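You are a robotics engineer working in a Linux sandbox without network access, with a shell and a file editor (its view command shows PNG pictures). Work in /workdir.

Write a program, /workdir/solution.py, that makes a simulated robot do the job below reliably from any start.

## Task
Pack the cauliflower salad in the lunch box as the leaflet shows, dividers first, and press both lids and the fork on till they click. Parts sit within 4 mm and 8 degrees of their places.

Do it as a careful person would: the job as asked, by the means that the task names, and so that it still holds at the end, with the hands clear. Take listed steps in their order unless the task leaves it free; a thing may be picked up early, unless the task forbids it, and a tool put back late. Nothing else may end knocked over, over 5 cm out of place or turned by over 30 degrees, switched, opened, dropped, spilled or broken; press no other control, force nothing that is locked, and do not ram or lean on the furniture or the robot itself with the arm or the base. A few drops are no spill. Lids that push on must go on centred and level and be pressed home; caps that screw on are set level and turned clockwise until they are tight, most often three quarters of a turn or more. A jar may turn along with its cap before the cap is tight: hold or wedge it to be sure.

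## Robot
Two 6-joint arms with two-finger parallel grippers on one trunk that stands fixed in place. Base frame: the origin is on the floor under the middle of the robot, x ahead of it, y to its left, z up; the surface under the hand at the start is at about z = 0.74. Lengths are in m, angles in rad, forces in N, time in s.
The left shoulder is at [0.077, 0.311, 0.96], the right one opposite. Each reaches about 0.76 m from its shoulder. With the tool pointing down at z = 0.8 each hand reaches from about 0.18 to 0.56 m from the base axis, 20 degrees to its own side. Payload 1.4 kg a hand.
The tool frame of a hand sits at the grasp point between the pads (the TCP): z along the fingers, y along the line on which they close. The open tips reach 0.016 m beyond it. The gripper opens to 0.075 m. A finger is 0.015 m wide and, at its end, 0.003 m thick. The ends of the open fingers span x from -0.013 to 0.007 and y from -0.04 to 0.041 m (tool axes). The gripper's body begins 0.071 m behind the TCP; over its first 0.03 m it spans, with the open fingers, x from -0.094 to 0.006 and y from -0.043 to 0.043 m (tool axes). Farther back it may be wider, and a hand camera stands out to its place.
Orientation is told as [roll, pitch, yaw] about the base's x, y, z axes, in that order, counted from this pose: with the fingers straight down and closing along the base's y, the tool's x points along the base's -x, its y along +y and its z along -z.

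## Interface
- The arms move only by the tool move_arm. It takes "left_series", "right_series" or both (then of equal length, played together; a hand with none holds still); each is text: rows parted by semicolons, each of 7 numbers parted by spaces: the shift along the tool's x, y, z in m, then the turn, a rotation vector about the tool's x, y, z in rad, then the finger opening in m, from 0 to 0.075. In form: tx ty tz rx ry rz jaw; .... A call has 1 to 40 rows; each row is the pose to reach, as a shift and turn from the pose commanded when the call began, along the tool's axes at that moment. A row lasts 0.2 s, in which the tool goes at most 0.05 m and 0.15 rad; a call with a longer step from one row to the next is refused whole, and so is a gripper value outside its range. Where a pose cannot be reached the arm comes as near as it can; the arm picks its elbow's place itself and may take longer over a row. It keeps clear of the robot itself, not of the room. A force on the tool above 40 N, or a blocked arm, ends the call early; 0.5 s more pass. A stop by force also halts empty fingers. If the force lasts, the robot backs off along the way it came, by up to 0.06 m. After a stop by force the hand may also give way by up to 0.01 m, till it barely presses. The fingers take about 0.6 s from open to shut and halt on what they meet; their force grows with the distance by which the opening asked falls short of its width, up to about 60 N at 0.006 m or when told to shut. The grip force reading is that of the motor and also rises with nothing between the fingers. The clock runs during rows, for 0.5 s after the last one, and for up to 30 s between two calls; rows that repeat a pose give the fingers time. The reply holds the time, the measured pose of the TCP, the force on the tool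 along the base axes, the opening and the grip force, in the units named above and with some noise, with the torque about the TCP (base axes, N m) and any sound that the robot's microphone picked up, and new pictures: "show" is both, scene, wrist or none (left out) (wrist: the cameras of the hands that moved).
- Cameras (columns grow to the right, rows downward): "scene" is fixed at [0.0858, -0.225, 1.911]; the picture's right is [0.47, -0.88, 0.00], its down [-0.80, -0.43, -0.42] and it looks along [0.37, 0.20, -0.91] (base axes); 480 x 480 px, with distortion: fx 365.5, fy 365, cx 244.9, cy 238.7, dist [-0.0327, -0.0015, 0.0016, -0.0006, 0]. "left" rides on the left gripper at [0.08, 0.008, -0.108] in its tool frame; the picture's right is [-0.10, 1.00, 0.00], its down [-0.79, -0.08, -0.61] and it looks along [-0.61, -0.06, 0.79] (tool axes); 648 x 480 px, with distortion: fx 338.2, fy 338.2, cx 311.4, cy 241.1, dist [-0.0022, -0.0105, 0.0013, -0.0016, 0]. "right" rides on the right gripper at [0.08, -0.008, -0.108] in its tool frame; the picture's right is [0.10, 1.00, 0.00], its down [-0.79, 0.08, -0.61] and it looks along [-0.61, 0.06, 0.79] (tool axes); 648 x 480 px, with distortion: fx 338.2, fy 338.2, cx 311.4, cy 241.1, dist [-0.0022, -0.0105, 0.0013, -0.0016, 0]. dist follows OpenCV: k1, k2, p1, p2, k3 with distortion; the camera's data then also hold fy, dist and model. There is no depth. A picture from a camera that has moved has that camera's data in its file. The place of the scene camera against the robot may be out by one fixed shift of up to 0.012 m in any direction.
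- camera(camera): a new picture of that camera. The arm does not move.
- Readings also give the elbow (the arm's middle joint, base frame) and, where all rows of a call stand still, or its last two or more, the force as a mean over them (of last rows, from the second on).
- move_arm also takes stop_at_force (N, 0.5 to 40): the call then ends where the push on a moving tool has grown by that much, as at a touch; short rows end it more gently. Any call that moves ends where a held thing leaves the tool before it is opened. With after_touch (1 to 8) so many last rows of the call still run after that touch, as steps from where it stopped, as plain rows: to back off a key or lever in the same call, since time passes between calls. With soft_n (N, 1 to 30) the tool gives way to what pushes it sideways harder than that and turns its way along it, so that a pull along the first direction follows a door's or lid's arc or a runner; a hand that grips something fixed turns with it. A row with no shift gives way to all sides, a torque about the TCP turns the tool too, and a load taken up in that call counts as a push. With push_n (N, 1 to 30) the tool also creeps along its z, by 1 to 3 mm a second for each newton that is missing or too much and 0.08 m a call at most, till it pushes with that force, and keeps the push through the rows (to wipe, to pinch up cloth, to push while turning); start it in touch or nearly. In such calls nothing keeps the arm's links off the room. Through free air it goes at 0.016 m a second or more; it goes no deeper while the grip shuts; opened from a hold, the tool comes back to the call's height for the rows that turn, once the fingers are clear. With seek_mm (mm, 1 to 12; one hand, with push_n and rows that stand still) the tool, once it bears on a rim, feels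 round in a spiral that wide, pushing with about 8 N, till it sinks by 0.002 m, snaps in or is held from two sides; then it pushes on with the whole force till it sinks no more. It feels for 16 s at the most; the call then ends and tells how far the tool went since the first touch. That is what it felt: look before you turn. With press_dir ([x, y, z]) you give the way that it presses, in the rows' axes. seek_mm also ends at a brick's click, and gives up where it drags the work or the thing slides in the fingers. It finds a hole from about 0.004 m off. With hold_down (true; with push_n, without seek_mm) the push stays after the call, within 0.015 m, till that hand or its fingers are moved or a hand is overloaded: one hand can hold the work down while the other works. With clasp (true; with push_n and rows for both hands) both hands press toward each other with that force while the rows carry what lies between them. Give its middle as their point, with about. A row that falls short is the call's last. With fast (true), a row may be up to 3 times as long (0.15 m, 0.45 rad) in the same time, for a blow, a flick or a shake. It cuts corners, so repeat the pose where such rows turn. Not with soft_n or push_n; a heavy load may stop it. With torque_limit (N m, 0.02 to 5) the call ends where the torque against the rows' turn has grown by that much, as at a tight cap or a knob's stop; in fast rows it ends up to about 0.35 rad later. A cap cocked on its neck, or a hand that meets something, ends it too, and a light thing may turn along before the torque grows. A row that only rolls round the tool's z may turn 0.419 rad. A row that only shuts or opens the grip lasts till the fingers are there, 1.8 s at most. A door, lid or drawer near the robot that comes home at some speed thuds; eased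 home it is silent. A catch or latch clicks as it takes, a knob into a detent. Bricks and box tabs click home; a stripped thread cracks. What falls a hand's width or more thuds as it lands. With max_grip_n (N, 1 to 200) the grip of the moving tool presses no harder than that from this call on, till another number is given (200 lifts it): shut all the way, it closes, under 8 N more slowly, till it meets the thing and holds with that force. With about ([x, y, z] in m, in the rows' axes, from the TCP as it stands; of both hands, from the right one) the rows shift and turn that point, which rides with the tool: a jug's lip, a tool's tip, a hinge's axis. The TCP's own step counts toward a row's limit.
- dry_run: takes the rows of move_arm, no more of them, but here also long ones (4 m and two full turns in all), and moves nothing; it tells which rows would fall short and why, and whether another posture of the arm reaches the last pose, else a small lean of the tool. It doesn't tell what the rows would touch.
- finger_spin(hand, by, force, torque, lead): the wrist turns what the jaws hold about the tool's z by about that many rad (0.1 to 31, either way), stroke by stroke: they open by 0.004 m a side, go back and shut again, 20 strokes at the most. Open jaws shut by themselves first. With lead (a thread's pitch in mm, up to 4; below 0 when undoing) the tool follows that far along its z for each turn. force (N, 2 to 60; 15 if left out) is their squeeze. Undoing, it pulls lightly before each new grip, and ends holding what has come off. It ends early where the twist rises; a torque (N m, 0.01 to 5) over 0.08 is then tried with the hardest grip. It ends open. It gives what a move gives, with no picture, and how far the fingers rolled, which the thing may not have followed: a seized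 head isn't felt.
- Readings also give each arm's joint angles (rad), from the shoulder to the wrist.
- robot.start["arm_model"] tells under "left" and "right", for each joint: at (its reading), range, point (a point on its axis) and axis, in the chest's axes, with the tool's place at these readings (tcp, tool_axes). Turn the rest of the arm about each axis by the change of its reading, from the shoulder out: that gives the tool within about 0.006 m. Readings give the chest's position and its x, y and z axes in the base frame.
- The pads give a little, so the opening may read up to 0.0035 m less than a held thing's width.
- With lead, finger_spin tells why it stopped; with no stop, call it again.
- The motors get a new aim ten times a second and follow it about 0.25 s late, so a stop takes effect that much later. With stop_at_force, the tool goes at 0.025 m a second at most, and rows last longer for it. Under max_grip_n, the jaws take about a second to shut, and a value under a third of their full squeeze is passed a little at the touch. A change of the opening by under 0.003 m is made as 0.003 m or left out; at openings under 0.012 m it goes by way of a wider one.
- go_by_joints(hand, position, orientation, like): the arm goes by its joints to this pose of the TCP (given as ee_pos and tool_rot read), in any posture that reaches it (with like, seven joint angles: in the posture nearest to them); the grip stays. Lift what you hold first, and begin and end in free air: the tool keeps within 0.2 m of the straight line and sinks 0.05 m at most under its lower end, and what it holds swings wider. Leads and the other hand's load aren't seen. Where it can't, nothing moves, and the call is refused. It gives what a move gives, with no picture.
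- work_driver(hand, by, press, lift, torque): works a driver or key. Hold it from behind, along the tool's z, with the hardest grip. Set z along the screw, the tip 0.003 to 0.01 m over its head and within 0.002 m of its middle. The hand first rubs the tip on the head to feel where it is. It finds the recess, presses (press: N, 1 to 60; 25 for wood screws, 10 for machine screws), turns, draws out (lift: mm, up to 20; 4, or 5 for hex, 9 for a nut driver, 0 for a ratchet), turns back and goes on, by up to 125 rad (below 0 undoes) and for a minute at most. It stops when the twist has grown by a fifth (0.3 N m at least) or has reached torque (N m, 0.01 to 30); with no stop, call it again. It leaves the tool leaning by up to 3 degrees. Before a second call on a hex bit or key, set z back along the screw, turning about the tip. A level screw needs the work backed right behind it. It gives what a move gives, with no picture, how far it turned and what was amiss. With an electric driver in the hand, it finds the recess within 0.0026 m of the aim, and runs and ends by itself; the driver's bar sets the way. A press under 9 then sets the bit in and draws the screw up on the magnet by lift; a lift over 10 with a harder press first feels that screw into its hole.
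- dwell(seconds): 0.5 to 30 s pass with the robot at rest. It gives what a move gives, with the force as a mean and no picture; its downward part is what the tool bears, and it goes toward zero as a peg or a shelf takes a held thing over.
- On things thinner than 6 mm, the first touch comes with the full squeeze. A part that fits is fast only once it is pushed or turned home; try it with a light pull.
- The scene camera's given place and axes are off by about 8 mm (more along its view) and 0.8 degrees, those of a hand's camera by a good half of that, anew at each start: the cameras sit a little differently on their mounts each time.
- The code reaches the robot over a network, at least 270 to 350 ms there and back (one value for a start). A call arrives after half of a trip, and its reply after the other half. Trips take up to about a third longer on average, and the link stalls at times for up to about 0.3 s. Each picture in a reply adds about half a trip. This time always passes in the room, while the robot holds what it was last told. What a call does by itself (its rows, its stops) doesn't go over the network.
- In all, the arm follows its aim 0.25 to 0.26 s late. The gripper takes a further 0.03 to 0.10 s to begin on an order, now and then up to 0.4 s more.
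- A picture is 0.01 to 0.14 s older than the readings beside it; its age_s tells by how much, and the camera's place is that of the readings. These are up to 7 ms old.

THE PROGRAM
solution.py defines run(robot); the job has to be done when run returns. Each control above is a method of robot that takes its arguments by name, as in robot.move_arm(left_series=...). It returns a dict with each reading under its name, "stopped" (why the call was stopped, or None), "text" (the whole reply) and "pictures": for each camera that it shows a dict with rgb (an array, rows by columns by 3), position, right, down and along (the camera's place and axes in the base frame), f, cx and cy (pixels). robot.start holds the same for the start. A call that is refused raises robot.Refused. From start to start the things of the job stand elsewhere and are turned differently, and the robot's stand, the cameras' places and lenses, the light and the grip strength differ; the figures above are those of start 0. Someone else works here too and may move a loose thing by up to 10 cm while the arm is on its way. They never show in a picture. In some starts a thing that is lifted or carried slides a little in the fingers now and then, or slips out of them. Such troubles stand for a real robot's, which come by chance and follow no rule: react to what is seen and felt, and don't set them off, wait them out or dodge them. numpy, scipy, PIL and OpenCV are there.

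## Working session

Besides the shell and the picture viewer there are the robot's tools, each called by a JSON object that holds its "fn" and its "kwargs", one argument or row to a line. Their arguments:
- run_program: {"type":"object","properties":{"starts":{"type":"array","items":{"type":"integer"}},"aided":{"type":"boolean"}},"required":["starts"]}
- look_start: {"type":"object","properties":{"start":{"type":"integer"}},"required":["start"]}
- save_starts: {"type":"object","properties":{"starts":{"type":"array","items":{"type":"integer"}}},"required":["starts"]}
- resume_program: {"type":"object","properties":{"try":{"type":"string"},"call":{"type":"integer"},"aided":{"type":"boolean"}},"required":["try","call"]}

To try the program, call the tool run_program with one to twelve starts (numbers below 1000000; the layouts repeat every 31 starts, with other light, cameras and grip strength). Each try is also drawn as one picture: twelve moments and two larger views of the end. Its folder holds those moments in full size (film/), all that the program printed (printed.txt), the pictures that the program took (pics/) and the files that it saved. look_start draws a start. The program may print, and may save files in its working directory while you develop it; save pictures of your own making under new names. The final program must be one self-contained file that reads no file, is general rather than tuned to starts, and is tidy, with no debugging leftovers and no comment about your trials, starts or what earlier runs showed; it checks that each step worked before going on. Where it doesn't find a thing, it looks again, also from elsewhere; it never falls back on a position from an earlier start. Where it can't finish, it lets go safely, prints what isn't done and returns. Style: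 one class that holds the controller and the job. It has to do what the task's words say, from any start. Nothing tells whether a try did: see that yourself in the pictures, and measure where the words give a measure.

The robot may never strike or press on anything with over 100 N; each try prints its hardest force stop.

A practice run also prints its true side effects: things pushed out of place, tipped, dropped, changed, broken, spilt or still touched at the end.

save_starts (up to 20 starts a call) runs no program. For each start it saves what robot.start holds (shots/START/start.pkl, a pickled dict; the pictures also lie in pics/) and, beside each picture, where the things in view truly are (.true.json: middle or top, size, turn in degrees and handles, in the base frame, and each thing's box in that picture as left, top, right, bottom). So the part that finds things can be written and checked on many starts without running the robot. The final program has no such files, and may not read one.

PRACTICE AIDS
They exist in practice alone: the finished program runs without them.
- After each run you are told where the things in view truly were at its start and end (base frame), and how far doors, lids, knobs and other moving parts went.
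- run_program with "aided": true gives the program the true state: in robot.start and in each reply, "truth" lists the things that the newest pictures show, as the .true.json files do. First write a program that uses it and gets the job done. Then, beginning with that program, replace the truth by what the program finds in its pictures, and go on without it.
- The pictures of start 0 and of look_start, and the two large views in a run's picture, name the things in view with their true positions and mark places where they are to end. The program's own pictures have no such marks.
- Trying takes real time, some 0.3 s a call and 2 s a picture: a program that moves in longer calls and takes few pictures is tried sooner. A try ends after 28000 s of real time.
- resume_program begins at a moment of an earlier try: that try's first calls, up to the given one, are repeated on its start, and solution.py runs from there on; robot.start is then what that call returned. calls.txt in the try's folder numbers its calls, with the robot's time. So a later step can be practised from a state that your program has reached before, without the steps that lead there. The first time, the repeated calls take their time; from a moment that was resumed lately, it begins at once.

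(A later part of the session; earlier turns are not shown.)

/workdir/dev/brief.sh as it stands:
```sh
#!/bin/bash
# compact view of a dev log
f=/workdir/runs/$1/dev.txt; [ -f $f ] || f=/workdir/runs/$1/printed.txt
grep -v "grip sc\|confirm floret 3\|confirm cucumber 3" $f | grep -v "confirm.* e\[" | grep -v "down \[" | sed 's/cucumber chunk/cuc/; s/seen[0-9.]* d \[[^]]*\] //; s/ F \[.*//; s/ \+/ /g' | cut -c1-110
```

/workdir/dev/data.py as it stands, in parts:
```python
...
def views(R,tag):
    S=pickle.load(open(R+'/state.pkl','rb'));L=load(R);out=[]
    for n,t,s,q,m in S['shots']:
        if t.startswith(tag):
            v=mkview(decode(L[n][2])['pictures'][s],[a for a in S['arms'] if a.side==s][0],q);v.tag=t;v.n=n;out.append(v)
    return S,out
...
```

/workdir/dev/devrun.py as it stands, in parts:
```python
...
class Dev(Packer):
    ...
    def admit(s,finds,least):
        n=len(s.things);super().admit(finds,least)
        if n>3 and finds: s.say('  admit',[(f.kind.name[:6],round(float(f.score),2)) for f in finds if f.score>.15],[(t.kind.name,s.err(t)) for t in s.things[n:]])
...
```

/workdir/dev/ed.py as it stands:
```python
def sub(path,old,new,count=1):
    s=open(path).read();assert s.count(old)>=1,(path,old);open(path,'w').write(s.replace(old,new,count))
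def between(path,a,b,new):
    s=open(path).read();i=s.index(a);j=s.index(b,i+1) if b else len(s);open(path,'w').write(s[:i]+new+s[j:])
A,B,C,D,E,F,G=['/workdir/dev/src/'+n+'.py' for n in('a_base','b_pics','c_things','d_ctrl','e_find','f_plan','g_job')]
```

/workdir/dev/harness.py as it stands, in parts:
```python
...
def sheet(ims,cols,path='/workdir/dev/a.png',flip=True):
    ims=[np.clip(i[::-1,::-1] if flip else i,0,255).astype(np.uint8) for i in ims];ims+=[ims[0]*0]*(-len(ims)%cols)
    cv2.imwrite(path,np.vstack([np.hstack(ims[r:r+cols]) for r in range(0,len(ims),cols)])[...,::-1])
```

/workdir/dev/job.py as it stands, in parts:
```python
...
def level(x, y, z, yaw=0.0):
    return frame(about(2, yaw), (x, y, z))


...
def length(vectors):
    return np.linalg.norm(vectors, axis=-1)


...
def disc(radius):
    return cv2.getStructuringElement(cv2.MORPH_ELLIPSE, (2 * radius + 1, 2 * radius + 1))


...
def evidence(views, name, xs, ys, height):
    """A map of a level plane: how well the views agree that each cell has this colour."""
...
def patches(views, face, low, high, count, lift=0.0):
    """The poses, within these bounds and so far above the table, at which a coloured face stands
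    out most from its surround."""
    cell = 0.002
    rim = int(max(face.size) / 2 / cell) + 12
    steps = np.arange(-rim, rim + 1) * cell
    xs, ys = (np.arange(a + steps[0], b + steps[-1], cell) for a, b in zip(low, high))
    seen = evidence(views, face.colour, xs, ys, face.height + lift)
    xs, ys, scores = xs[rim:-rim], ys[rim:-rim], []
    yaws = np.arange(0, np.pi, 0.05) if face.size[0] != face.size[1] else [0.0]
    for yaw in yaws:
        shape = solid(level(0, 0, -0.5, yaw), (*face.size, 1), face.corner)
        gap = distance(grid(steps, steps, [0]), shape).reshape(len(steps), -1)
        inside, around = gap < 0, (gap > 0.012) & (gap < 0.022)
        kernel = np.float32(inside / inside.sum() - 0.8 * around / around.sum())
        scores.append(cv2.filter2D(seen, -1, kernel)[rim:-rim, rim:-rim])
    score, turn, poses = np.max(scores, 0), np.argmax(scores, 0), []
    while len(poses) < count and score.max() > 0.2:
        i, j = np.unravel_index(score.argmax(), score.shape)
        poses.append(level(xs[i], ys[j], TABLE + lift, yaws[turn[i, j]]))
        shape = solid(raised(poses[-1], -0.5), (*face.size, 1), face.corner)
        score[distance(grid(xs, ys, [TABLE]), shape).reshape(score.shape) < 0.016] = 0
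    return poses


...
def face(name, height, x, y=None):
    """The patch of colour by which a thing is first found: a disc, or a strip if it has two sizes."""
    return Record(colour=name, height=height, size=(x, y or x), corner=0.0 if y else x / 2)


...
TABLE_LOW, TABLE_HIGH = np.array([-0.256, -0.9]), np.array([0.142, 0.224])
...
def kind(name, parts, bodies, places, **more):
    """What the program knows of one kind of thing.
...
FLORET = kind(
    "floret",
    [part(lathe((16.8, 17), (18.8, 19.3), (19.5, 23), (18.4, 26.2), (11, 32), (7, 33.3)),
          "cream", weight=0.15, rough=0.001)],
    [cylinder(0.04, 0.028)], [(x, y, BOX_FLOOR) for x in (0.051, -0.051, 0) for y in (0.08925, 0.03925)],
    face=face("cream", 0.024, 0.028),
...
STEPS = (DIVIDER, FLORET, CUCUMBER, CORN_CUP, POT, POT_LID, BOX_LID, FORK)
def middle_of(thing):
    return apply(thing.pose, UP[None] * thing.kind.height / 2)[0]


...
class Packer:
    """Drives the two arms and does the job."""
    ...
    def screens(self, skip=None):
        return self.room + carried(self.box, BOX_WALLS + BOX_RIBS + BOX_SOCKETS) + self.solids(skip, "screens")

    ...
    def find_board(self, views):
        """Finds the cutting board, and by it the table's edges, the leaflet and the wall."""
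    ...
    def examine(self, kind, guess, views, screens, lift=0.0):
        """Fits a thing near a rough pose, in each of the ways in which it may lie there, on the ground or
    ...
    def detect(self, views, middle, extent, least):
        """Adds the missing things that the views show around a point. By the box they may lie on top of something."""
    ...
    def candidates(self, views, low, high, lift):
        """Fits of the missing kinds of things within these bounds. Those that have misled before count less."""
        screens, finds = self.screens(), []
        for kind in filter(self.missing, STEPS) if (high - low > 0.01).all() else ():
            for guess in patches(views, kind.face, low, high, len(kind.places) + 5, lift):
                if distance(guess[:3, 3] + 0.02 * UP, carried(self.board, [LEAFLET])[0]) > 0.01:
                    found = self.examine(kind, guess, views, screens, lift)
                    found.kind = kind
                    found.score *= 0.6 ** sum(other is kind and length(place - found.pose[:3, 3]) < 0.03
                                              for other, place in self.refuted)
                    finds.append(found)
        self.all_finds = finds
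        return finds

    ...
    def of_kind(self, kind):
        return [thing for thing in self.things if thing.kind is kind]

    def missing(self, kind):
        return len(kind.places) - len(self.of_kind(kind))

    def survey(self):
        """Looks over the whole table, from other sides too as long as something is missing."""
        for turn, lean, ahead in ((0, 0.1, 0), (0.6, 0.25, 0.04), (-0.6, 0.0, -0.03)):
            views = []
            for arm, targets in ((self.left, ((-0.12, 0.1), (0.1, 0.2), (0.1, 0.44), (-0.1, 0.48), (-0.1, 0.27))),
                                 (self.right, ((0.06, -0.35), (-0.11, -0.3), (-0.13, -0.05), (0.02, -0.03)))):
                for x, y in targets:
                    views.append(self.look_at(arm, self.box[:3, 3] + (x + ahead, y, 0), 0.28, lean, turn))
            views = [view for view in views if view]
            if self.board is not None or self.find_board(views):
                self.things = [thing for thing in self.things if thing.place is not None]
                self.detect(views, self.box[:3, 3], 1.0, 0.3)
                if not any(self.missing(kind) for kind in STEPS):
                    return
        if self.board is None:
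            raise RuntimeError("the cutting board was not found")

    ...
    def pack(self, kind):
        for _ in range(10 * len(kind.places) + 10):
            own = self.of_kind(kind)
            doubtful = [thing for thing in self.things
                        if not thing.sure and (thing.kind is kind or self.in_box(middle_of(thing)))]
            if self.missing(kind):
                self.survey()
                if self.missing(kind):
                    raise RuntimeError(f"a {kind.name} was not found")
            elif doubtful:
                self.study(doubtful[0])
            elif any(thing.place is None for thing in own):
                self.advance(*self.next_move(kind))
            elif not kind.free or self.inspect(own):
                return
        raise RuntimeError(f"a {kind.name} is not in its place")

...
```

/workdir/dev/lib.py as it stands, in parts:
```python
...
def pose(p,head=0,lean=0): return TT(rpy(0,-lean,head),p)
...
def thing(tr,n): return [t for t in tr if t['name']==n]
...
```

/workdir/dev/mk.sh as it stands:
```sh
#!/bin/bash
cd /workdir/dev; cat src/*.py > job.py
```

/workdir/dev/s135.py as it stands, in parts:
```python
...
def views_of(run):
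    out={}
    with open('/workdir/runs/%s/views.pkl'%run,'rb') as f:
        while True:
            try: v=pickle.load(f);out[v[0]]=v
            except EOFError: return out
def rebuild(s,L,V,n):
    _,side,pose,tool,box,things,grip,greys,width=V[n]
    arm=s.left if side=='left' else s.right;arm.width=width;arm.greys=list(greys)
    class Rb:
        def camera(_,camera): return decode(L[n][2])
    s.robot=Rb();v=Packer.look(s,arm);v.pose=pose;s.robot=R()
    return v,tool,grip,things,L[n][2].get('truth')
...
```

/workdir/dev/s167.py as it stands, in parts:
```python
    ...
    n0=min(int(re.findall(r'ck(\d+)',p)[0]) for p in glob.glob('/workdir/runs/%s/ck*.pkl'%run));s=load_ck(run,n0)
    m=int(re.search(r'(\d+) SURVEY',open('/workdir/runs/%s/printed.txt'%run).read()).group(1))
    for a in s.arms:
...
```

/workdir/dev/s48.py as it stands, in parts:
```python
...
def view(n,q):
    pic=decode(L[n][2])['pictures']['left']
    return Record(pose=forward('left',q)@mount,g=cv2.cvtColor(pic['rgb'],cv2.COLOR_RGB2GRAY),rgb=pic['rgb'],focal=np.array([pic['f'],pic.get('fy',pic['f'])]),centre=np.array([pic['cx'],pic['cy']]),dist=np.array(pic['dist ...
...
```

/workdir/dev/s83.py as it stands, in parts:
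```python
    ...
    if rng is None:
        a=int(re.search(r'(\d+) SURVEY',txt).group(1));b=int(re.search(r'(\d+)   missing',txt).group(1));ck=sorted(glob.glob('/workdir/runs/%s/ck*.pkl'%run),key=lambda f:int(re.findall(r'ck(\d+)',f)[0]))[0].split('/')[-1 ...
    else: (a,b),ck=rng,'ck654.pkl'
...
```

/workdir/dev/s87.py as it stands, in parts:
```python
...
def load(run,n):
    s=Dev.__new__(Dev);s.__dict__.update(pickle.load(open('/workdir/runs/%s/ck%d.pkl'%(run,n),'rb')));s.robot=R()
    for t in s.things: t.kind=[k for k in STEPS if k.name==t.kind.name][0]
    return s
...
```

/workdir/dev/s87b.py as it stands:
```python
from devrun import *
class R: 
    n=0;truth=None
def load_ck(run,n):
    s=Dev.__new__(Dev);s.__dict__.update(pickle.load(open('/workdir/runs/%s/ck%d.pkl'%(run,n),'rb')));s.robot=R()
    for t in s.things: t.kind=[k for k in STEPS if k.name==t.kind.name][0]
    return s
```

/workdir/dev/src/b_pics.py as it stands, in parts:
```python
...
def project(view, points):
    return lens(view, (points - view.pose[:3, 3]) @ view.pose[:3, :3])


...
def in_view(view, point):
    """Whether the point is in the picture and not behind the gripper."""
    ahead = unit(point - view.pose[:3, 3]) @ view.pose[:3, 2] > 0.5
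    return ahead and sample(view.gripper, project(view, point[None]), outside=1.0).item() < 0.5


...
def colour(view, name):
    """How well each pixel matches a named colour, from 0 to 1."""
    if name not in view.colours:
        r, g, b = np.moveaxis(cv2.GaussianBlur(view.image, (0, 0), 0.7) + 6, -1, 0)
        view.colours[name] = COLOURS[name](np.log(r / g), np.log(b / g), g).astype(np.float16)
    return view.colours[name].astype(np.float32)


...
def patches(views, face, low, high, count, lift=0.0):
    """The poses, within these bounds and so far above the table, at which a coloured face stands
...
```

```bash
cd /workdir/dev; ./brief.sh 056_start228 | cut -c1-95 | head -150
```

```text
54 SURVEY
73 missing [] unsure ['floret', 'floret']
73 PICK divider [ 0.29 -0.201] right cost0.0 direct
108 SLOT from 59.5 to 2.7 el-0.39
108 let go est[0.9, 1.7, 2.9] t0
111 confirm divider 1 sc0.99 est[-0.1, -0.2, -0.3] t0 TRUE[-0.7, -1.3, 0.0] t0
111 PICK divider [ 0.248 -0.191] right cost0.0 direct
138 SLOT from 58.4 to 49.6 el-0.25
143 SLOT from 57.9 to 21.9 el-0.21
144 PUT FAILED
145 STRAIGHTEN
160 straightened e[0.7, -2.5, 2.1] t0/1 [0.828, 0.872]
171 SLOT from 56.3 to 48.3 el-0.26
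181 SLOT from 59.3 to 26.2 el-0.20
182 PUT FAILED
183 STRAIGHTEN
198 straightened e[0.4, -2.3, 2.3] t0/1 [0.831, 0.876]
217 SLOT from 57.1 to 19.6 el-0.17
231 SLOT from 59.9 to 33.5 el-0.17
245 SLOT from 64.1 to 45.3 el-0.16
246 PUT FAILED
247 STRAIGHTEN
265 straightened e[0.9, -1.7, 2.5] t0/0 [0.83, 0.874]
274 SLOT from 56.8 to 48.0 el-0.13
279 SLOT from 59.2 to 24.5 el-0.12
280 PUT FAILED
281 STRAIGHTEN
299 straightened e[0.4, -2.8, 0.1] t0/1 [0.831, 0.876]
315 SLOT from 57.3 to 22.0 el-0.10
324 SLOT from 57.4 to 25.4 el-0.09
325 PUT FAILED
326 STRAIGHTEN
344 straightened e[-2.0, -0.3, 3.5] t0/1 [0.829, 0.874]
352 SLOT from 55.2 to 48.3 el-0.12
362 SLOT from 60.9 to 23.4 el-0.04
363 PUT FAILED
364 STRAIGHTEN
380 straightened e[-3.1, -0.4, 2.2] t0/1 [0.83, 0.875]
393 SLOT from 55.9 to 24.1 el-0.05
405 SLOT from 59.8 to 11.4 el0.00
406 PUT FAILED
416 PUT FAILED
424 PUT FAILED
424 PUT FAILED
424 PUT FAILED
424 PUT FAILED
424 PUT FAILED
424 PUT FAILED
424 PUT FAILED
432 STUDY divider [ 0.369 -0.14 ]
438 studied [0.93] e[1.2, -0.5, 0.1] t0/0
438 PICK divider [ 0.372 -0.14 ] right cost0.6 direct
459 SLOT from 54.7 to 2.1 el-0.13
459 let go est[-2.7, -0.9, 1.7] t0
462 confirm divider 1 sc0.95 est[0.6, 0.3, -0.2] t0 TRUE[0.0, -0.3, 0.0] t0
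462 DONE divider
462 STUDY floret [0.361 0.204]
469 studied [0.9] e[1.1, -0.1, -0.7] t0/0
469 STUDY floret [0.393 0.525]
475 studied [0.89] e[-1.2, 2.5, -1.5] t0/0
475 PICK floret [0.362 0.205] left cost2.4 direct
497 let go est[-0.1, 0.1, 0.7] t0
500 confirm floret 1 sc0.98 est[-1.1, 0.7, -0.0] t0 TRUE[-0.8, 0.2, 0.3] t0
500 PICK floret [0.455 0.19 ] left cost2.5 direct
515 PICK FAILED w 52.7
515 STUDY floret [0.456 0.192]
521 admit [('floret', 0.9), ('floret', 0.63)] [('floret', 'e[0.9, 0.2, -1.0] t0/0')]
521 studied [0.02, 0.02] e[55.3, -5.3, -0.6] t0/0
521 PICK floret [0.45 0.345] left cost2.6 direct
551 let go est[-0.2, -0.0, 1.9] t1
554 confirm floret 1 sc0.89 est[-0.6, -1.0, 0.0] t0 TRUE[0.6, -0.8, 0.3] t0
554 PICK floret [0.372 0.436] left cost2.4 direct
581 let go est[-0.4, 0.5, 0.9] t0
584 confirm floret 1 sc0.98 est[-0.1, -0.0, 0.0] t0 TRUE[-0.1, -0.5, 0.3] t0
584 PICK floret [0.392 0.526] left cost2.4 direct
611 let go est[-0.2, 0.3, 1.8] t0
614 confirm floret 1 sc1.00 est[-0.5, 0.8, 0.0] t0 TRUE[0.3, 0.5, 0.3] t0
614 PICK floret [0.471 0.534] left cost0.5 direct
636 let go est[0.2, -0.0, 0.5] t0
639 confirm floret 1 sc0.99 est[0.0, -0.3, 0.0] t0 TRUE[0.2, -1.0, 0.3] t0
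639 PICK floret [0.402 0.197] left cost0.2 direct
661 let go est[0.1, 0.9, 1.5] t0
664 confirm floret 1 sc0.98 est[0.8, -0.0, 0.1] t0 TRUE[1.4, -1.1, 0.3] t0
664 INSPECT 6
670 DONE floret
670 PICK cuc [0.442 0.262] left cost1.2 direct
695 let go est[-4.0, 1.3, 5.4] t10
698 confirm cucumber 1 sc0.79 est[-3.0, -0.1, 0.3] t0 TRUE[-2.8, 0.3, -0.0] t0
698 INSPECT 1
705 SLIDE side_strokes est[-2.9, 0.0, 0.3] t0 TRUE[-2.8, 0.3, -0.0] t0
709 confirm cucumber 1 sc0.80 est[-3.0, 0.4, 0.7] t0 TRUE[-2.8, 0.4, -0.0] t0
720 slid to est[0.9, -0.0, 0.7] t0
720 STUDY cuc [ 0.411 -0.01 ]
727 studied [0.89] est[-0.2, -0.4, 0.3] t0 TRUE[0.3, -0.5, -0.0] t0
727 PICK cuc [0.274 0.33 ] left cost1.1 direct
755 let go est[2.7, -0.7, 7.0] t10
758 confirm cucumber 1 sc0.82 est[1.0, -0.7, 0.4] t0 TRUE[1.1, -1.2, -0.0] t0
758 NO PLAN cuc [0.563 0.281 0.743] 0.0
758 STUDY cuc [0.563 0.281]
764 studied [0.96] e[0.1, 2.0, -1.6] t0/0
764 PICK cuc [0.558 0.283] left cost6.0 [0.37 0.2 ]
788 PICK cuc [0.369 0.201] left cost0.5 direct
820 let go est[-0.2, 1.0, 0.4] t0
823 confirm cucumber 1 sc0.76 est[-0.4, 1.2, 0.2] t0 TRUE[-0.9, 1.1, -0.0] t0
823 INSPECT 3
830 DONE cuc
830 PICK corn cup [0.279 0.226] left cost0.4 direct
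 ! 844 move_arm ['stopped in row 11 (left hand): the held thing left the tool; the commanded po
846 PICK FAILED w 0.3
846 STUDY corn cup [0.279 0.227]
854 studied [0.98] e[1.8, 0.3, -0.7] t0/0
854 PICK corn cup [0.273 0.234] left cost0.4 direct
876 let go est[0.1, -0.9, 1.8] t0
879 confirm corn cup 1 sc0.76 est[0.4, -0.6, 0.6] t0 TRUE[0.4, -0.6, -0.3] t0
879 DONE corn cup
879 PICK dressing pot [0.251 0.159] left cost0.0 direct
904 let go est[-0.4, 1.0, 1.5] t0
907 confirm dressing 1 sc0.74 est[-0.5, -0.6, 0.1] t0 TRUE[0.8, -1.5, -0.3] t0
907 DONE dressing pot
907 PICK dressing pot lid [0.285 0.418] left cost3.3 direct
932 let go est[-0.2, 0.5, 0.8] t0
934 PRESS dressing pot lid
938 confirm dressing 1 sc0.81 est[-0.1, 0.3, -0.3] t0 TRUE[0.9, -0.5, 1.0] t0
 ! 952 move_arm ['heard: snap']
954 pressed 25 True
954 DONE dressing pot lid
954 INSPECT 6
961 DONE floret
961 INSPECT 3
968 DONE cuc
968 PICK lunch box lid [ 0.448 -0.365] right cost0.0 direct
988 box sh0.38 0.0 z 0.1 e [-1.2, 0.1]
1002 let go est[-0.8, 0.0, 4.1] t0
1004 PRESS lunch box lid
1007 covered
1007 confirm lunch bo 1 sc0.98 est[2.2, -0.0, 0.5] t0 TRUE[-0.1, 1.0, 2.5] t0
 ! 1020 move_arm ['heard: snap']
1022 pressed 16 True
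1022 DONE lunch box lid
1022 PICK fork [0.226 0.01 ] left cost1.7 direct
1025 confirm fork 1 sc0.94 
1063 let go est[0.7, -0.8, 4.9] t3
1065 INSPECT 1
1071 confirm fork 3 sc0.79 est[0.5, 5.2, -1.9] t3
1071 STUDY fork [0.36 0.009]
1077 studied [0.03, 0.06, 0.85, 0.78, 0.62, 0.67, 0.7, 0.76, 0.48, 0.56, 0.55, 0.53, 0.45] est[
1077 PICK fork [0.36 0.012] left cost0.0 direct
1079 confirm fork 1 sc0.91 est[-0.1, 6.8, -0.7] t4
1100 let go est[0.2, 0.6, 0.7] t0
1102 INSPECT 1
```

```bash
cd /workdir/dev; cat > s168.py <<'E'
from s135 import *
run='056_start223';L=load('/workdir/runs/'+run);V=views_of(run);s=load_ck(run,111)
for t in s.things: print(t.kind.name,t.pose[:3,3].round(3),t.sure)
T=[t for t in L[0][2]['truth'] if 'floret' in t['name']]
miss=[t for t in T if min(length(middle_of(f)-t['centre']) for f in s.of_kind(FLORET))>.01];print(miss)
p=np.array(miss[0]['centre']);ims=[];views=[]
for n in V:
    if 52<n<=111:
        v=rebuild(s,L,V,n)[0]
        if n<=71: views.append(v)
        if in_view(v,p) and len(ims)<12:
            u=np.int32(project(v,p[None])[0]);pad=lambda im:cv2.resize(np.pad(im,((60,60),(60,60),(0,0)))[u[1]+10:u[1]+110,u[0]+10:u[0]+110],None,fx=2,fy=2)
            ims+=[pad(v.image),pad(np.repeat(colour(v,'cream')[...,None]*255,3,2))]
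sheet(ims,6)
G=patches(views,FLORET.face,s.board[:2,3]+TABLE_LOW,s.board[:2,3]+TABLE_HIGH,11);print([g[:2,3].round(3).tolist() for g in G])
s.things=[t for t in s.things];f=s.examine(FLORET,level(*p[:2],TABLE),views,s.screens());print([(round(float(x.score),2),round(float(x.share),2),np.round(x.fills,2)) for x in s.last_finds])
E
OMP_NUM_THREADS=1 python s168.py
```

```text
lunch box lid [ 0.556 -0.402  0.738] True
dressing pot [0.362 0.297 0.74 ] True
divider [ 0.412 -0.303  0.745] True
divider [ 0.37  -0.291  0.744] True
dressing pot lid [0.363 0.373 0.74 ] True
cucumber chunk [0.408 0.468 0.74 ] True
cucumber chunk [0.675 0.253 0.745] False
corn cup [0.417 0.141 0.738] True
floret [0.331 0.221 0.74 ] True
fork [ 0.37  -0.058  0.74 ] True
floret [0.339 0.15  0.74 ] True
floret [0.555 0.482 0.74 ] False
floret [0.624 0.385 0.748] True
floret [0.523 0.41  0.748] True
cucumber chunk [0.61  0.301 0.749] True
[{'name': 'raw floret', 'centre': [0.519, 0.147, 0.757], 'size': [0.041, 0.039, 0.034], 'yaw': 176.0, 'tilt': 0, 'foot_top_z': [0.74, 0.774]}]
[[0.555, 0.477], [0.527, 0.413], [0.635, 0.381], [0.523, 0.145], [0.587, -0.427], [0.583, -0.481], [0.319, 0.531], [0.483, 0.531], [0.485, -0.473], [0.493, -0.317], [0.335, 0.227]]
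[(0.76, 0.76, array([1., 1.])), (0.22, 0.53, array([1.  , 0.46])), (0.23, 0.49, array([1.  , 0.51])), (0.36, 0.58, array([1.  , 0.69])), (0.33, 0.63, array([1.  , 0.57])), (0.26, 0.56, array([1.  , 0.51])), (0.21, 0.52, array([1.  , 0.46])), (0.23, 0.59, array([1.  , 0.44])), (0.25, 0.44, array([1.  , 0.62]))]
```

View /workdir/dev/a.png

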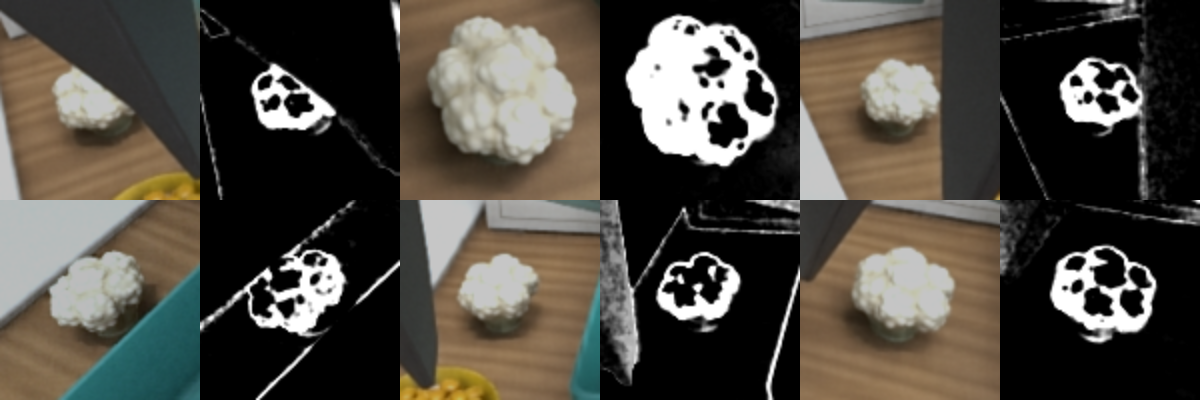

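```bash
cd /workdir/dev; cat > s169.py <<'E'
from s135 import *
run='056_start223';L=load('/workdir/runs/'+run);V=views_of(run);s=load_ck(run,111)
T=[np.array(t['centre']) for t in L[0][2]['truth'] if 'floret' in t['name']]
for lo,hi in((52,71),(71,91),(91,111)):
    views=[rebuild(s,L,V,n)[0] for n in V if lo<n<=hi];s.things=[]
    print('ceil',[int(v.ceiling) for v in views])
    G=patches(views,FLORET.face,s.board[:2,3]+TABLE_LOW,s.board[:2,3]+TABLE_HIGH,22)
    for k,g in enumerate(G):
        d=min(length((g[:3,3]-t)[:2]) for t in T)
        if d<.025:
            f=s.examine(FLORET,g,views,s.screens());print(k,g[:2,3].round(3),'%.3f'%d,'sc%.2f sh%.2f'%(f.score,f.share),np.round(f.fills,2))
        else: print(k,g[:2,3].round(2),end='; ')
    print()
    Packer.admit(s,s.candidates(views,s.board[:2,3]+TABLE_LOW,s.board[:2,3]+TABLE_HIGH,0),.3);print([(t.kind.name[:5],t.pose[:2,3].round(2).tolist()) for t in s.things])
E
OMP_NUM_THREADS=1 python s169.py
```

```text
ceil [198, 197, 199, 199, 199, 187, 185, 186, 188]
0 [0.555 0.477] 0.004 sc0.67 sh0.67 [1. 1.]
1 [0.527 0.413] 0.006 sc0.72 sh0.72 [1. 1.]
2 [0.635 0.381] 0.011 sc0.76 sh0.76 [1. 1.]
3 [0.523 0.145] 0.004 sc0.78 sh0.78 [1. 1.]
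4 [ 0.59 -0.43]; 5 [ 0.58 -0.48]; 6 [0.32 0.53]; 7 [0.48 0.53]; 8 [ 0.48 -0.47]; 9 [ 0.49 -0.32]; 10 [0.335 0.227] 0.007 sc0.56 sh0.83 [0.67 1.  ]
11 [ 0.59 -0.4 ]; 12 [ 0.59 -0.32]; 13 [ 0.49 -0.38]; 14 [0.41 0.53]; 15 [0.605 0.383] 0.019 sc0.45 sh0.67 [1.   0.75]
16 [0.69 0.26]; 17 [0.347 0.153] 0.006 sc0.50 sh0.86 [0.58 1.  ]
18 [ 0.49 -0.35]; 19 [ 0.48 -0.44]; 20 [ 0.55 -0.49]; 21 [ 0.59 -0.36]; 
[('lunch', [0.56, -0.4]), ('corn ', [0.42, 0.14]), ('dress', [0.36, 0.3]), ('divid', [0.37, -0.29]), ('divid', [0.41, -0.3]), ('cucum', [0.68, 0.25]), ('cucum', [0.41, 0.47]), ('dress', [0.37, 0.37]), ('fork', [0.37, -0.06]), ('flore', [0.52, 0.15]), ('cucum', [0.61, 0.3]), ('flore', [0.63, 0.38]), ('flore', [0.52, 0.41]), ('flore', [0.56, 0.48]), ('flore', [0.33, 0.22])]
ceil [198, 198, 197, 197, 197, 187, 186, 186, 186]
0 [0.627 0.385] 0.004 sc0.68 sh0.68 [1. 1.]
1 [0.551 0.471] 0.011 sc0.41 sh0.52 [1.   0.79]
2 [0.535 0.415] 0.014 sc0.43 sh0.63 [1.   0.75]
3 [ 0.59 -0.33]; 4 [ 0.48 -0.49]; 5 [ 0.58 -0.5 ]; 6 [0.347 0.151] 0.006 sc0.58 sh0.80 [0.96 0.75]
7 [ 0.5  -0.32]; 8 [0.51 0.52]; 9 [0.29 0.51]; 10 [0.333 0.207] 0.013 sc0.34 sh0.61 [1.   0.61]
11 [0.36 0.52]; 12 [0.41 0.52]; 13 [ 0.59 -0.38]; 14 [ 0.58 -0.45]; 15 [ 0.29 -0.17]; 16 [ 0.48 -0.39]; 17 [0.527 0.149] 0.008 sc0.39 sh0.76 [0.52 1.  ]
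18 [ 0.59 -0.41]; 19 [ 0.55 -0.49]; 20 [ 0.56 -0.32]; 21 [ 0.47 -0.44]; 
[('lunch', [0.56, -0.4]), ('divid', [0.37, -0.29]), ('divid', [0.41, -0.3]), ('corn ', [0.42, 0.14]), ('dress', [0.37, 0.29]), ('cucum', [0.68, 0.25]), ('cucum', [0.41, 0.47]), ('dress', [0.37, 0.37]), ('flore', [0.62, 0.38]), ('fork', [0.37, -0.06]), ('flore', [0.34, 0.15]), ('flore', [0.53, 0.43]), ('flore', [0.56, 0.48]), ('flore', [0.33, 0.2])]
ceil [197, 197, 197, 197, 197, 186, 186, 186, 186]
0 [0.555 0.483] 0.002 sc0.72 sh0.95 [1.   0.75]
1 [0.627 0.389] 0.007 sc0.68 sh0.68 [1. 1.]
2 [0.527 0.413] 0.006 sc0.54 sh0.58 [1.   0.94]
3 [0.335 0.227] 0.007 sc0.85 sh0.85 [1. 1.]
4 [ 0.59 -0.48]; 5 [0.345 0.149] 0.006 sc0.72 sh0.81 [1.   0.89]
6 [ 0.59 -0.41]; 7 [ 0.6  -0.31]; 8 [ 0.49 -0.47]; 9 [ 0.49 -0.29]; 10 [0.63 0.18]; 11 [ 0.58 -0.44]; 12 [ 0.59 -0.38]; 13 [ 0.56 -0.48]; 14 [0.521 0.157] 0.010 sc0.48 sh0.75 [0.63 1.  ]
15 [ 0.57 -0.31]; 16 [ 0.49 -0.44]; 17 [ 0.49 -0.4 ]; 18 [ 0.49 -0.37]; 19 [ 0.52 -0.48]; 20 [ 0.54 -0.45]; 21 [0.6  0.32]; 
[('lunch', [0.56, -0.4]), ('dress', [0.36, 0.3]), ('divid', [0.41, -0.3]), ('divid', [0.37, -0.29]), ('dress', [0.36, 0.37]), ('cucum', [0.41, 0.47]), ('cucum', [0.68, 0.25]), ('corn ', [0.42, 0.14]), ('flore', [0.33, 0.22]), ('fork', [0.37, -0.06]), ('flore', [0.34, 0.15]), ('flore', [0.56, 0.48]), ('flore', [0.62, 0.39]), ('flore', [0.52, 0.41]), ('cucum', [0.61, 0.3])]
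```

```bash
cd /workdir/dev; cat > e_.py <<'E'
from ed import *
sub(E,'''            for guess in patches(views, kind.face, low, high, len(kind.places) + 5, lift):
                if distance''','''            count, first = len(kind.places), len(finds)
            for rank, guess in enumerate(patches(views, kind.face, low, high, 3 * count + 7, lift)):
                if rank >= count + 5 and (lift or sum(found.score > 0.5 for found in finds[first:]) >= count):
                    break
                if distance''')
sub(E,'''        for turn, lean, ahead in ((0, 0.1, 0), (0.6, 0.25, 0.04), (-0.6, 0.0, -0.03)):
            views = []''','''        kept = [thing for thing in self.things if thing.place is not None]
        for turn, lean, ahead in ((0, 0.1, 0), (0.6, 0.25, 0.04), (-0.6, 0.0, -0.03)):
            views = []''')
sub(E,'''                self.things = [thing for thing in self.things if thing.place is not None]
                self.detect(views, self.box[:3, 3], 1.0, 0.3)
                if not any(self.missing(kind) for kind in STEPS):
                    return
''','''                self.things = kept
                self.detect(views, self.box[:3, 3], 1.0, 0.3)
                if not any(self.missing(kind) for kind in STEPS):
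                    return
                kept = [thing for thing in self.things if thing.sure or thing.place is not None]
''')
sub(G,'''            if self.missing(kind):
                self.survey()''','''            if self.missing(kind) and all(thing.place is not None for thing in own):
                self.survey()''')
E
python e_.py; ./mk.sh; cat > s170.py <<'E'
from s135 import *
import job,glob,re
base=job.colour
def filled(view,name):
    if name=='cream' and 'c2' not in view.colours:
        c=base(view,name);view.colours['c2']=np.where(view.image[...,1]>0.98*view.ceiling,cv2.morphologyEx(c,cv2.MORPH_CLOSE,disc(8)),c)
    return view.colours['c2'] if name=='cream' else base(view,name)
for run in sys.argv[1:]:
    L=load('/workdir/runs/'+run);V=views_of(run);f='/workdir/runs/%s/dev.txt'%run
    txt=open(f if os.path.exists(f) else f.replace('dev.txt','printed.txt')).read()
    m=int(re.search(r'(\d+) SURVEY',txt).group(1));s=load_ck(run,int(re.search(r'(\d+)   missing',txt).group(1)))
    views=[rebuild(s,L,V,n)[0] for n in sorted(V) if n>m][:9] if 0 else [rebuild(s,L,V,n)[0] for n in [n for n in sorted(V) if n>m][:9]]
    T=[np.array(t['centre']) for t in L[m+2][2]['truth'] if 'floret' in t['name']] and [] or [np.array(t['centre']) for t in L[0][2]['truth'] if 'floret' in t['name']]
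    print(run[9:],'ceil',int(views[0].ceiling),'clip%.2f'%np.mean([(v.image[...,1]>.98*v.ceiling).mean() for v in views]),end=' ')
    for fn in (base,filled):
        job.colour=fn;s.things=[]
        G=patches(views,FLORET.face,s.board[:2,3]+TABLE_LOW,s.board[:2,3]+TABLE_HIGH,25);best={};false=0
        for k,g in enumerate(G):
            fd=s.examine(FLORET,g,views,s.screens());d=[length((fd.pose[:3,3]-t)[:2]) for t in T];j=int(np.argmin(d))
            if d[j]<.025:
                if j not in best: best[j]=(k,fd.score)
            else: false=max(false,fd.score)
        print('| n%d rank%d min%.2f mean%.2f false%.2f'%(len(best),max(b[0] for b in best.values()),min(b[1] for b in best.values()),np.mean([b[1] for b in best.values()]),false),end=' ')
    print(flush=True)
E
(OMP_NUM_THREADS=1 python s170.py 056_start{223,218,220,221,224,225,227,228} > o1.txt 2>&1 &  OMP_NUM_THREADS=1 python s170.py 056_start{230,233,226,171} 055_start{162,217,219,222} > o2.txt 2>&1; wait); cat o1.txt o2.txt
```

```text
223 ceil 198 clip0.08 | n6 rank17 min0.50 mean0.67 false0.50 | n6 rank5 min0.67 mean0.79 false0.51 
218 ceil 236 clip0.00 | n6 rank5 min0.71 mean0.78 false0.21 | n6 rank5 min0.71 mean0.78 false0.21 
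220 ceil 258 clip0.01 | n6 rank5 min0.56 mean0.71 false0.26 | n6 rank5 min0.56 mean0.71 false0.26 
221 ceil 256 clip0.02 | n6 rank5 min0.55 mean0.74 false0.25 | n6 rank5 min0.55 mean0.74 false0.47 
224 ceil 257 clip0.01 | n6 rank5 min0.67 mean0.77 false0.25 | n6 rank5 min0.67 mean0.77 false0.25 
225 ceil 221 clip0.01 | n6 rank5 min0.76 mean0.81 false0.26 | n6 rank5 min0.76 mean0.81 false0.26 
227 ceil 182 clip0.06 | n6 rank7 min0.37 mean0.69 false0.23 | n6 rank5 min0.57 mean0.72 false0.69 
228 ceil 264 clip0.00 | n6 rank5 min0.47 mean0.68 false0.30 | n6 rank5 min0.47 mean0.68 false0.30 
230 ceil 253 clip0.02 | n6 rank5 min0.70 mean0.77 false0.28 | n6 rank5 min0.70 mean0.77 false0.28 
233 ceil 253 clip0.00 | n6 rank5 min0.64 mean0.73 false0.24 | n6 rank5 min0.64 mean0.73 false0.24 
226 ceil 245 clip0.00 | n6 rank5 min0.65 mean0.78 false0.19 | n6 rank5 min0.64 mean0.78 false0.19 
171 ceil 297 clip0.00 | n6 rank5 min0.66 mean0.74 false0.25 | n6 rank5 min0.66 mean0.74 false0.25 
162 ceil 188 clip0.03 | n6 rank5 min0.62 mean0.75 false0.22 | n6 rank5 min0.66 mean0.77 false0.39 
217 ceil 233 clip0.03 | n6 rank5 min0.53 mean0.73 false0.21 | n6 rank5 min0.53 mean0.73 false0.21 
219 ceil 240 clip0.03 | n6 rank5 min0.77 mean0.84 false0.25 | n6 rank5 min0.77 mean0.84 false0.25 
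222 ceil 256 clip0.00 | n5 rank4 min0.76 mean0.80 false0.25 | n5 rank4 min0.76 mean0.80 false0.25 
```

```bash
cd /workdir/dev; cat > e2.py <<'E'
s=open('s170.py').read()
s=s.replace("for fn in (base,filled):\n        job.colour=fn;","for fn in (ev0,ev1):\n        job.evidence=fn;")
s=s.replace("for run in sys.argv","ev0=job.evidence\ndef ev1(*a): return cv2.morphologyEx(ev0(*a),cv2.MORPH_CLOSE,disc(3))\nfor run in sys.argv")
s=s.replace("else: false=max(false,fd.score)","elif fd.score>false: false=fd.score;at=fd.pose[:2,3].round(2)").replace("false),end=' ')","false),at,end=' ')")
open('s171.py','w').write(s)
E
python e2.py; (OMP_NUM_THREADS=1 python s171.py 056_start{223,221,227,228} > o1.txt 2>&1 &  OMP_NUM_THREADS=1 python s171.py 055_start{162,217,219} > o2.txt 2>&1; wait); cat o1.txt o2.txt
```

```text
223 ceil 198 clip0.08 | n6 rank17 min0.50 mean0.67 false0.50 [0.69 0.25] | n6 rank5 min0.49 mean0.66 false0.23 [0.69 0.25] 
221 ceil 256 clip0.02 | n6 rank5 min0.55 mean0.74 false0.25 [ 0.44 -0.5 ] | n6 rank5 min0.57 mean0.74 false0.27 [0.6  0.25] 
227 ceil 182 clip0.06 | n6 rank7 min0.37 mean0.69 false0.23 [0.64 0.16] | n6 rank5 min0.54 mean0.71 false0.29 [0.34 0.11] 
228 ceil 264 clip0.00 | n6 rank5 min0.47 mean0.68 false0.30 [ 0.48 -0.37] | n6 rank5 min0.47 mean0.68 false0.29 [ 0.48 -0.37] 
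162 ceil 188 clip0.03 | n6 rank5 min0.62 mean0.75 false0.22 [ 0.7 -0.3] | n6 rank5 min0.66 mean0.77 false0.24 [ 0.7 -0.3] 
217 ceil 233 clip0.03 | n6 rank5 min0.53 mean0.73 false0.21 [ 0.64 -0.5 ] | n6 rank5 min0.53 mean0.73 false0.21 [ 0.64 -0.5 ] 
219 ceil 240 clip0.03 | n6 rank5 min0.77 mean0.84 false0.25 [ 0.53 -0.39] | n6 rank5 min0.77 mean0.85 false0.22 [ 0.49 -0.51] 
```

```bash
cd /workdir/dev; cat > e_.py <<'E'
from ed import *
sub(B,'''    seen = evidence(views, face.colour, xs, ys, face.height + lift)
''','''    seen = evidence(views, face.colour, xs, ys, face.height + lift)
    seen = cv2.morphologyEx(seen, cv2.MORPH_CLOSE, disc(3))     # glare leaves holes
''')
E
python e_.py; ./mk.sh; cat > s172.py <<'E'
from s135 import *
import job,glob,re
for run in sys.argv[1:]:
    L=load('/workdir/runs/'+run);V=views_of(run);f='/workdir/runs/%s/dev.txt'%run
    txt=open(f if os.path.exists(f) else f.replace('dev.txt','printed.txt')).read()
    m=int(re.search(r'(\d+) SURVEY',txt).group(1));s=load_ck(run,int(re.search(r'(\d+)   missing',txt).group(1)));old=s.things;b0=s.board
    views=[rebuild(s,L,V,n)[0] for n in [n for n in sorted(V) if n>m][:9]];s.things=[];s.say=lambda *a:0;c=time.process_time()
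    ok=s.find_board(views);s.detect(views,s.box[:3,3],1.0,.3)
    d=[min([length(middle_of(t)-middle_of(o)) for o in old if o.kind is t.kind]) for t in s.things]
    print(run,ok,mm(length(s.board[:3,3]-b0[:3,3])),len(s.things),'maxd',mm(max(d)),s.things[np.argmax(d)].kind.name,'unsure',sum(not t.sure for t in s.things),sum(not t.sure for t in old),'%ds'%(time.process_time()-c),flush=True)
E
(OMP_NUM_THREADS=1 python s172.py 056_start{223,218,220,221,224,225,227,228} 049_start{155,158,160} > o1.txt 2>&1 &  OMP_NUM_THREADS=1 python s172.py 056_start{230,233,226,171} 055_start{162,217,219,222} 049_start{165,167,169} > o2.txt 2>&1; wait); cat o1.txt o2.txt
```

```text
056_start223 True 0.0 16 maxd 179.5 floret unsure 3 2 15s
056_start218 True 0.0 16 maxd 2.4 cucumber chunk unsure 0 0 12s
056_start220 True 0.0 16 maxd 0.7 corn cup unsure 1 1 13s
056_start221 True 0.0 16 maxd 0.7 dressing pot lid unsure 1 1 13s
056_start224 True 0.0 16 maxd 2.4 dressing pot lid unsure 0 0 13s
056_start225 True 0.0 16 maxd 0.1 cucumber chunk unsure 0 0 12s
056_start227 True 0.0 16 maxd 3.7 floret unsure 1 2 12s
056_start228 True 0.0 16 maxd 0.1 fork unsure 2 2 15s
049_start155 True 0.0 16 maxd 0.4 cucumber chunk unsure 3 3 14s
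049_start158 True 0.0 16 maxd 0.3 floret unsure 1 1 15s
049_start160 True 0.0 16 maxd 0.3 floret unsure 0 0 12s
056_start230 True 0.0 16 maxd 0.5 cucumber chunk unsure 2 2 12s
056_start233 True 0.0 16 maxd 2.2 floret unsure 3 3 13s
056_start226 True 0.0 16 maxd 3.3 cucumber chunk unsure 1 1 10s
056_start171 True 0.0 16 maxd 0.3 floret unsure 2 2 13s
055_start162 True 0.0 16 maxd 1.4 floret unsure 0 0 11s
055_start217 True 0.0 16 maxd 0.7 cucumber chunk unsure 3 3 12s
055_start219 True 0.0 16 maxd 0.9 floret unsure 1 1 12s
055_start222 True 0.0 15 maxd 693.3 divider unsure 0 0 16s
049_start165 True 0.0 16 maxd 0.3 floret unsure 1 1 13s
049_start167 True 0.0 16 maxd 0.6 floret unsure 0 0 13s
049_start169 True 0.0 16 maxd 0.2 cucumber chunk unsure 0 0 14s
```

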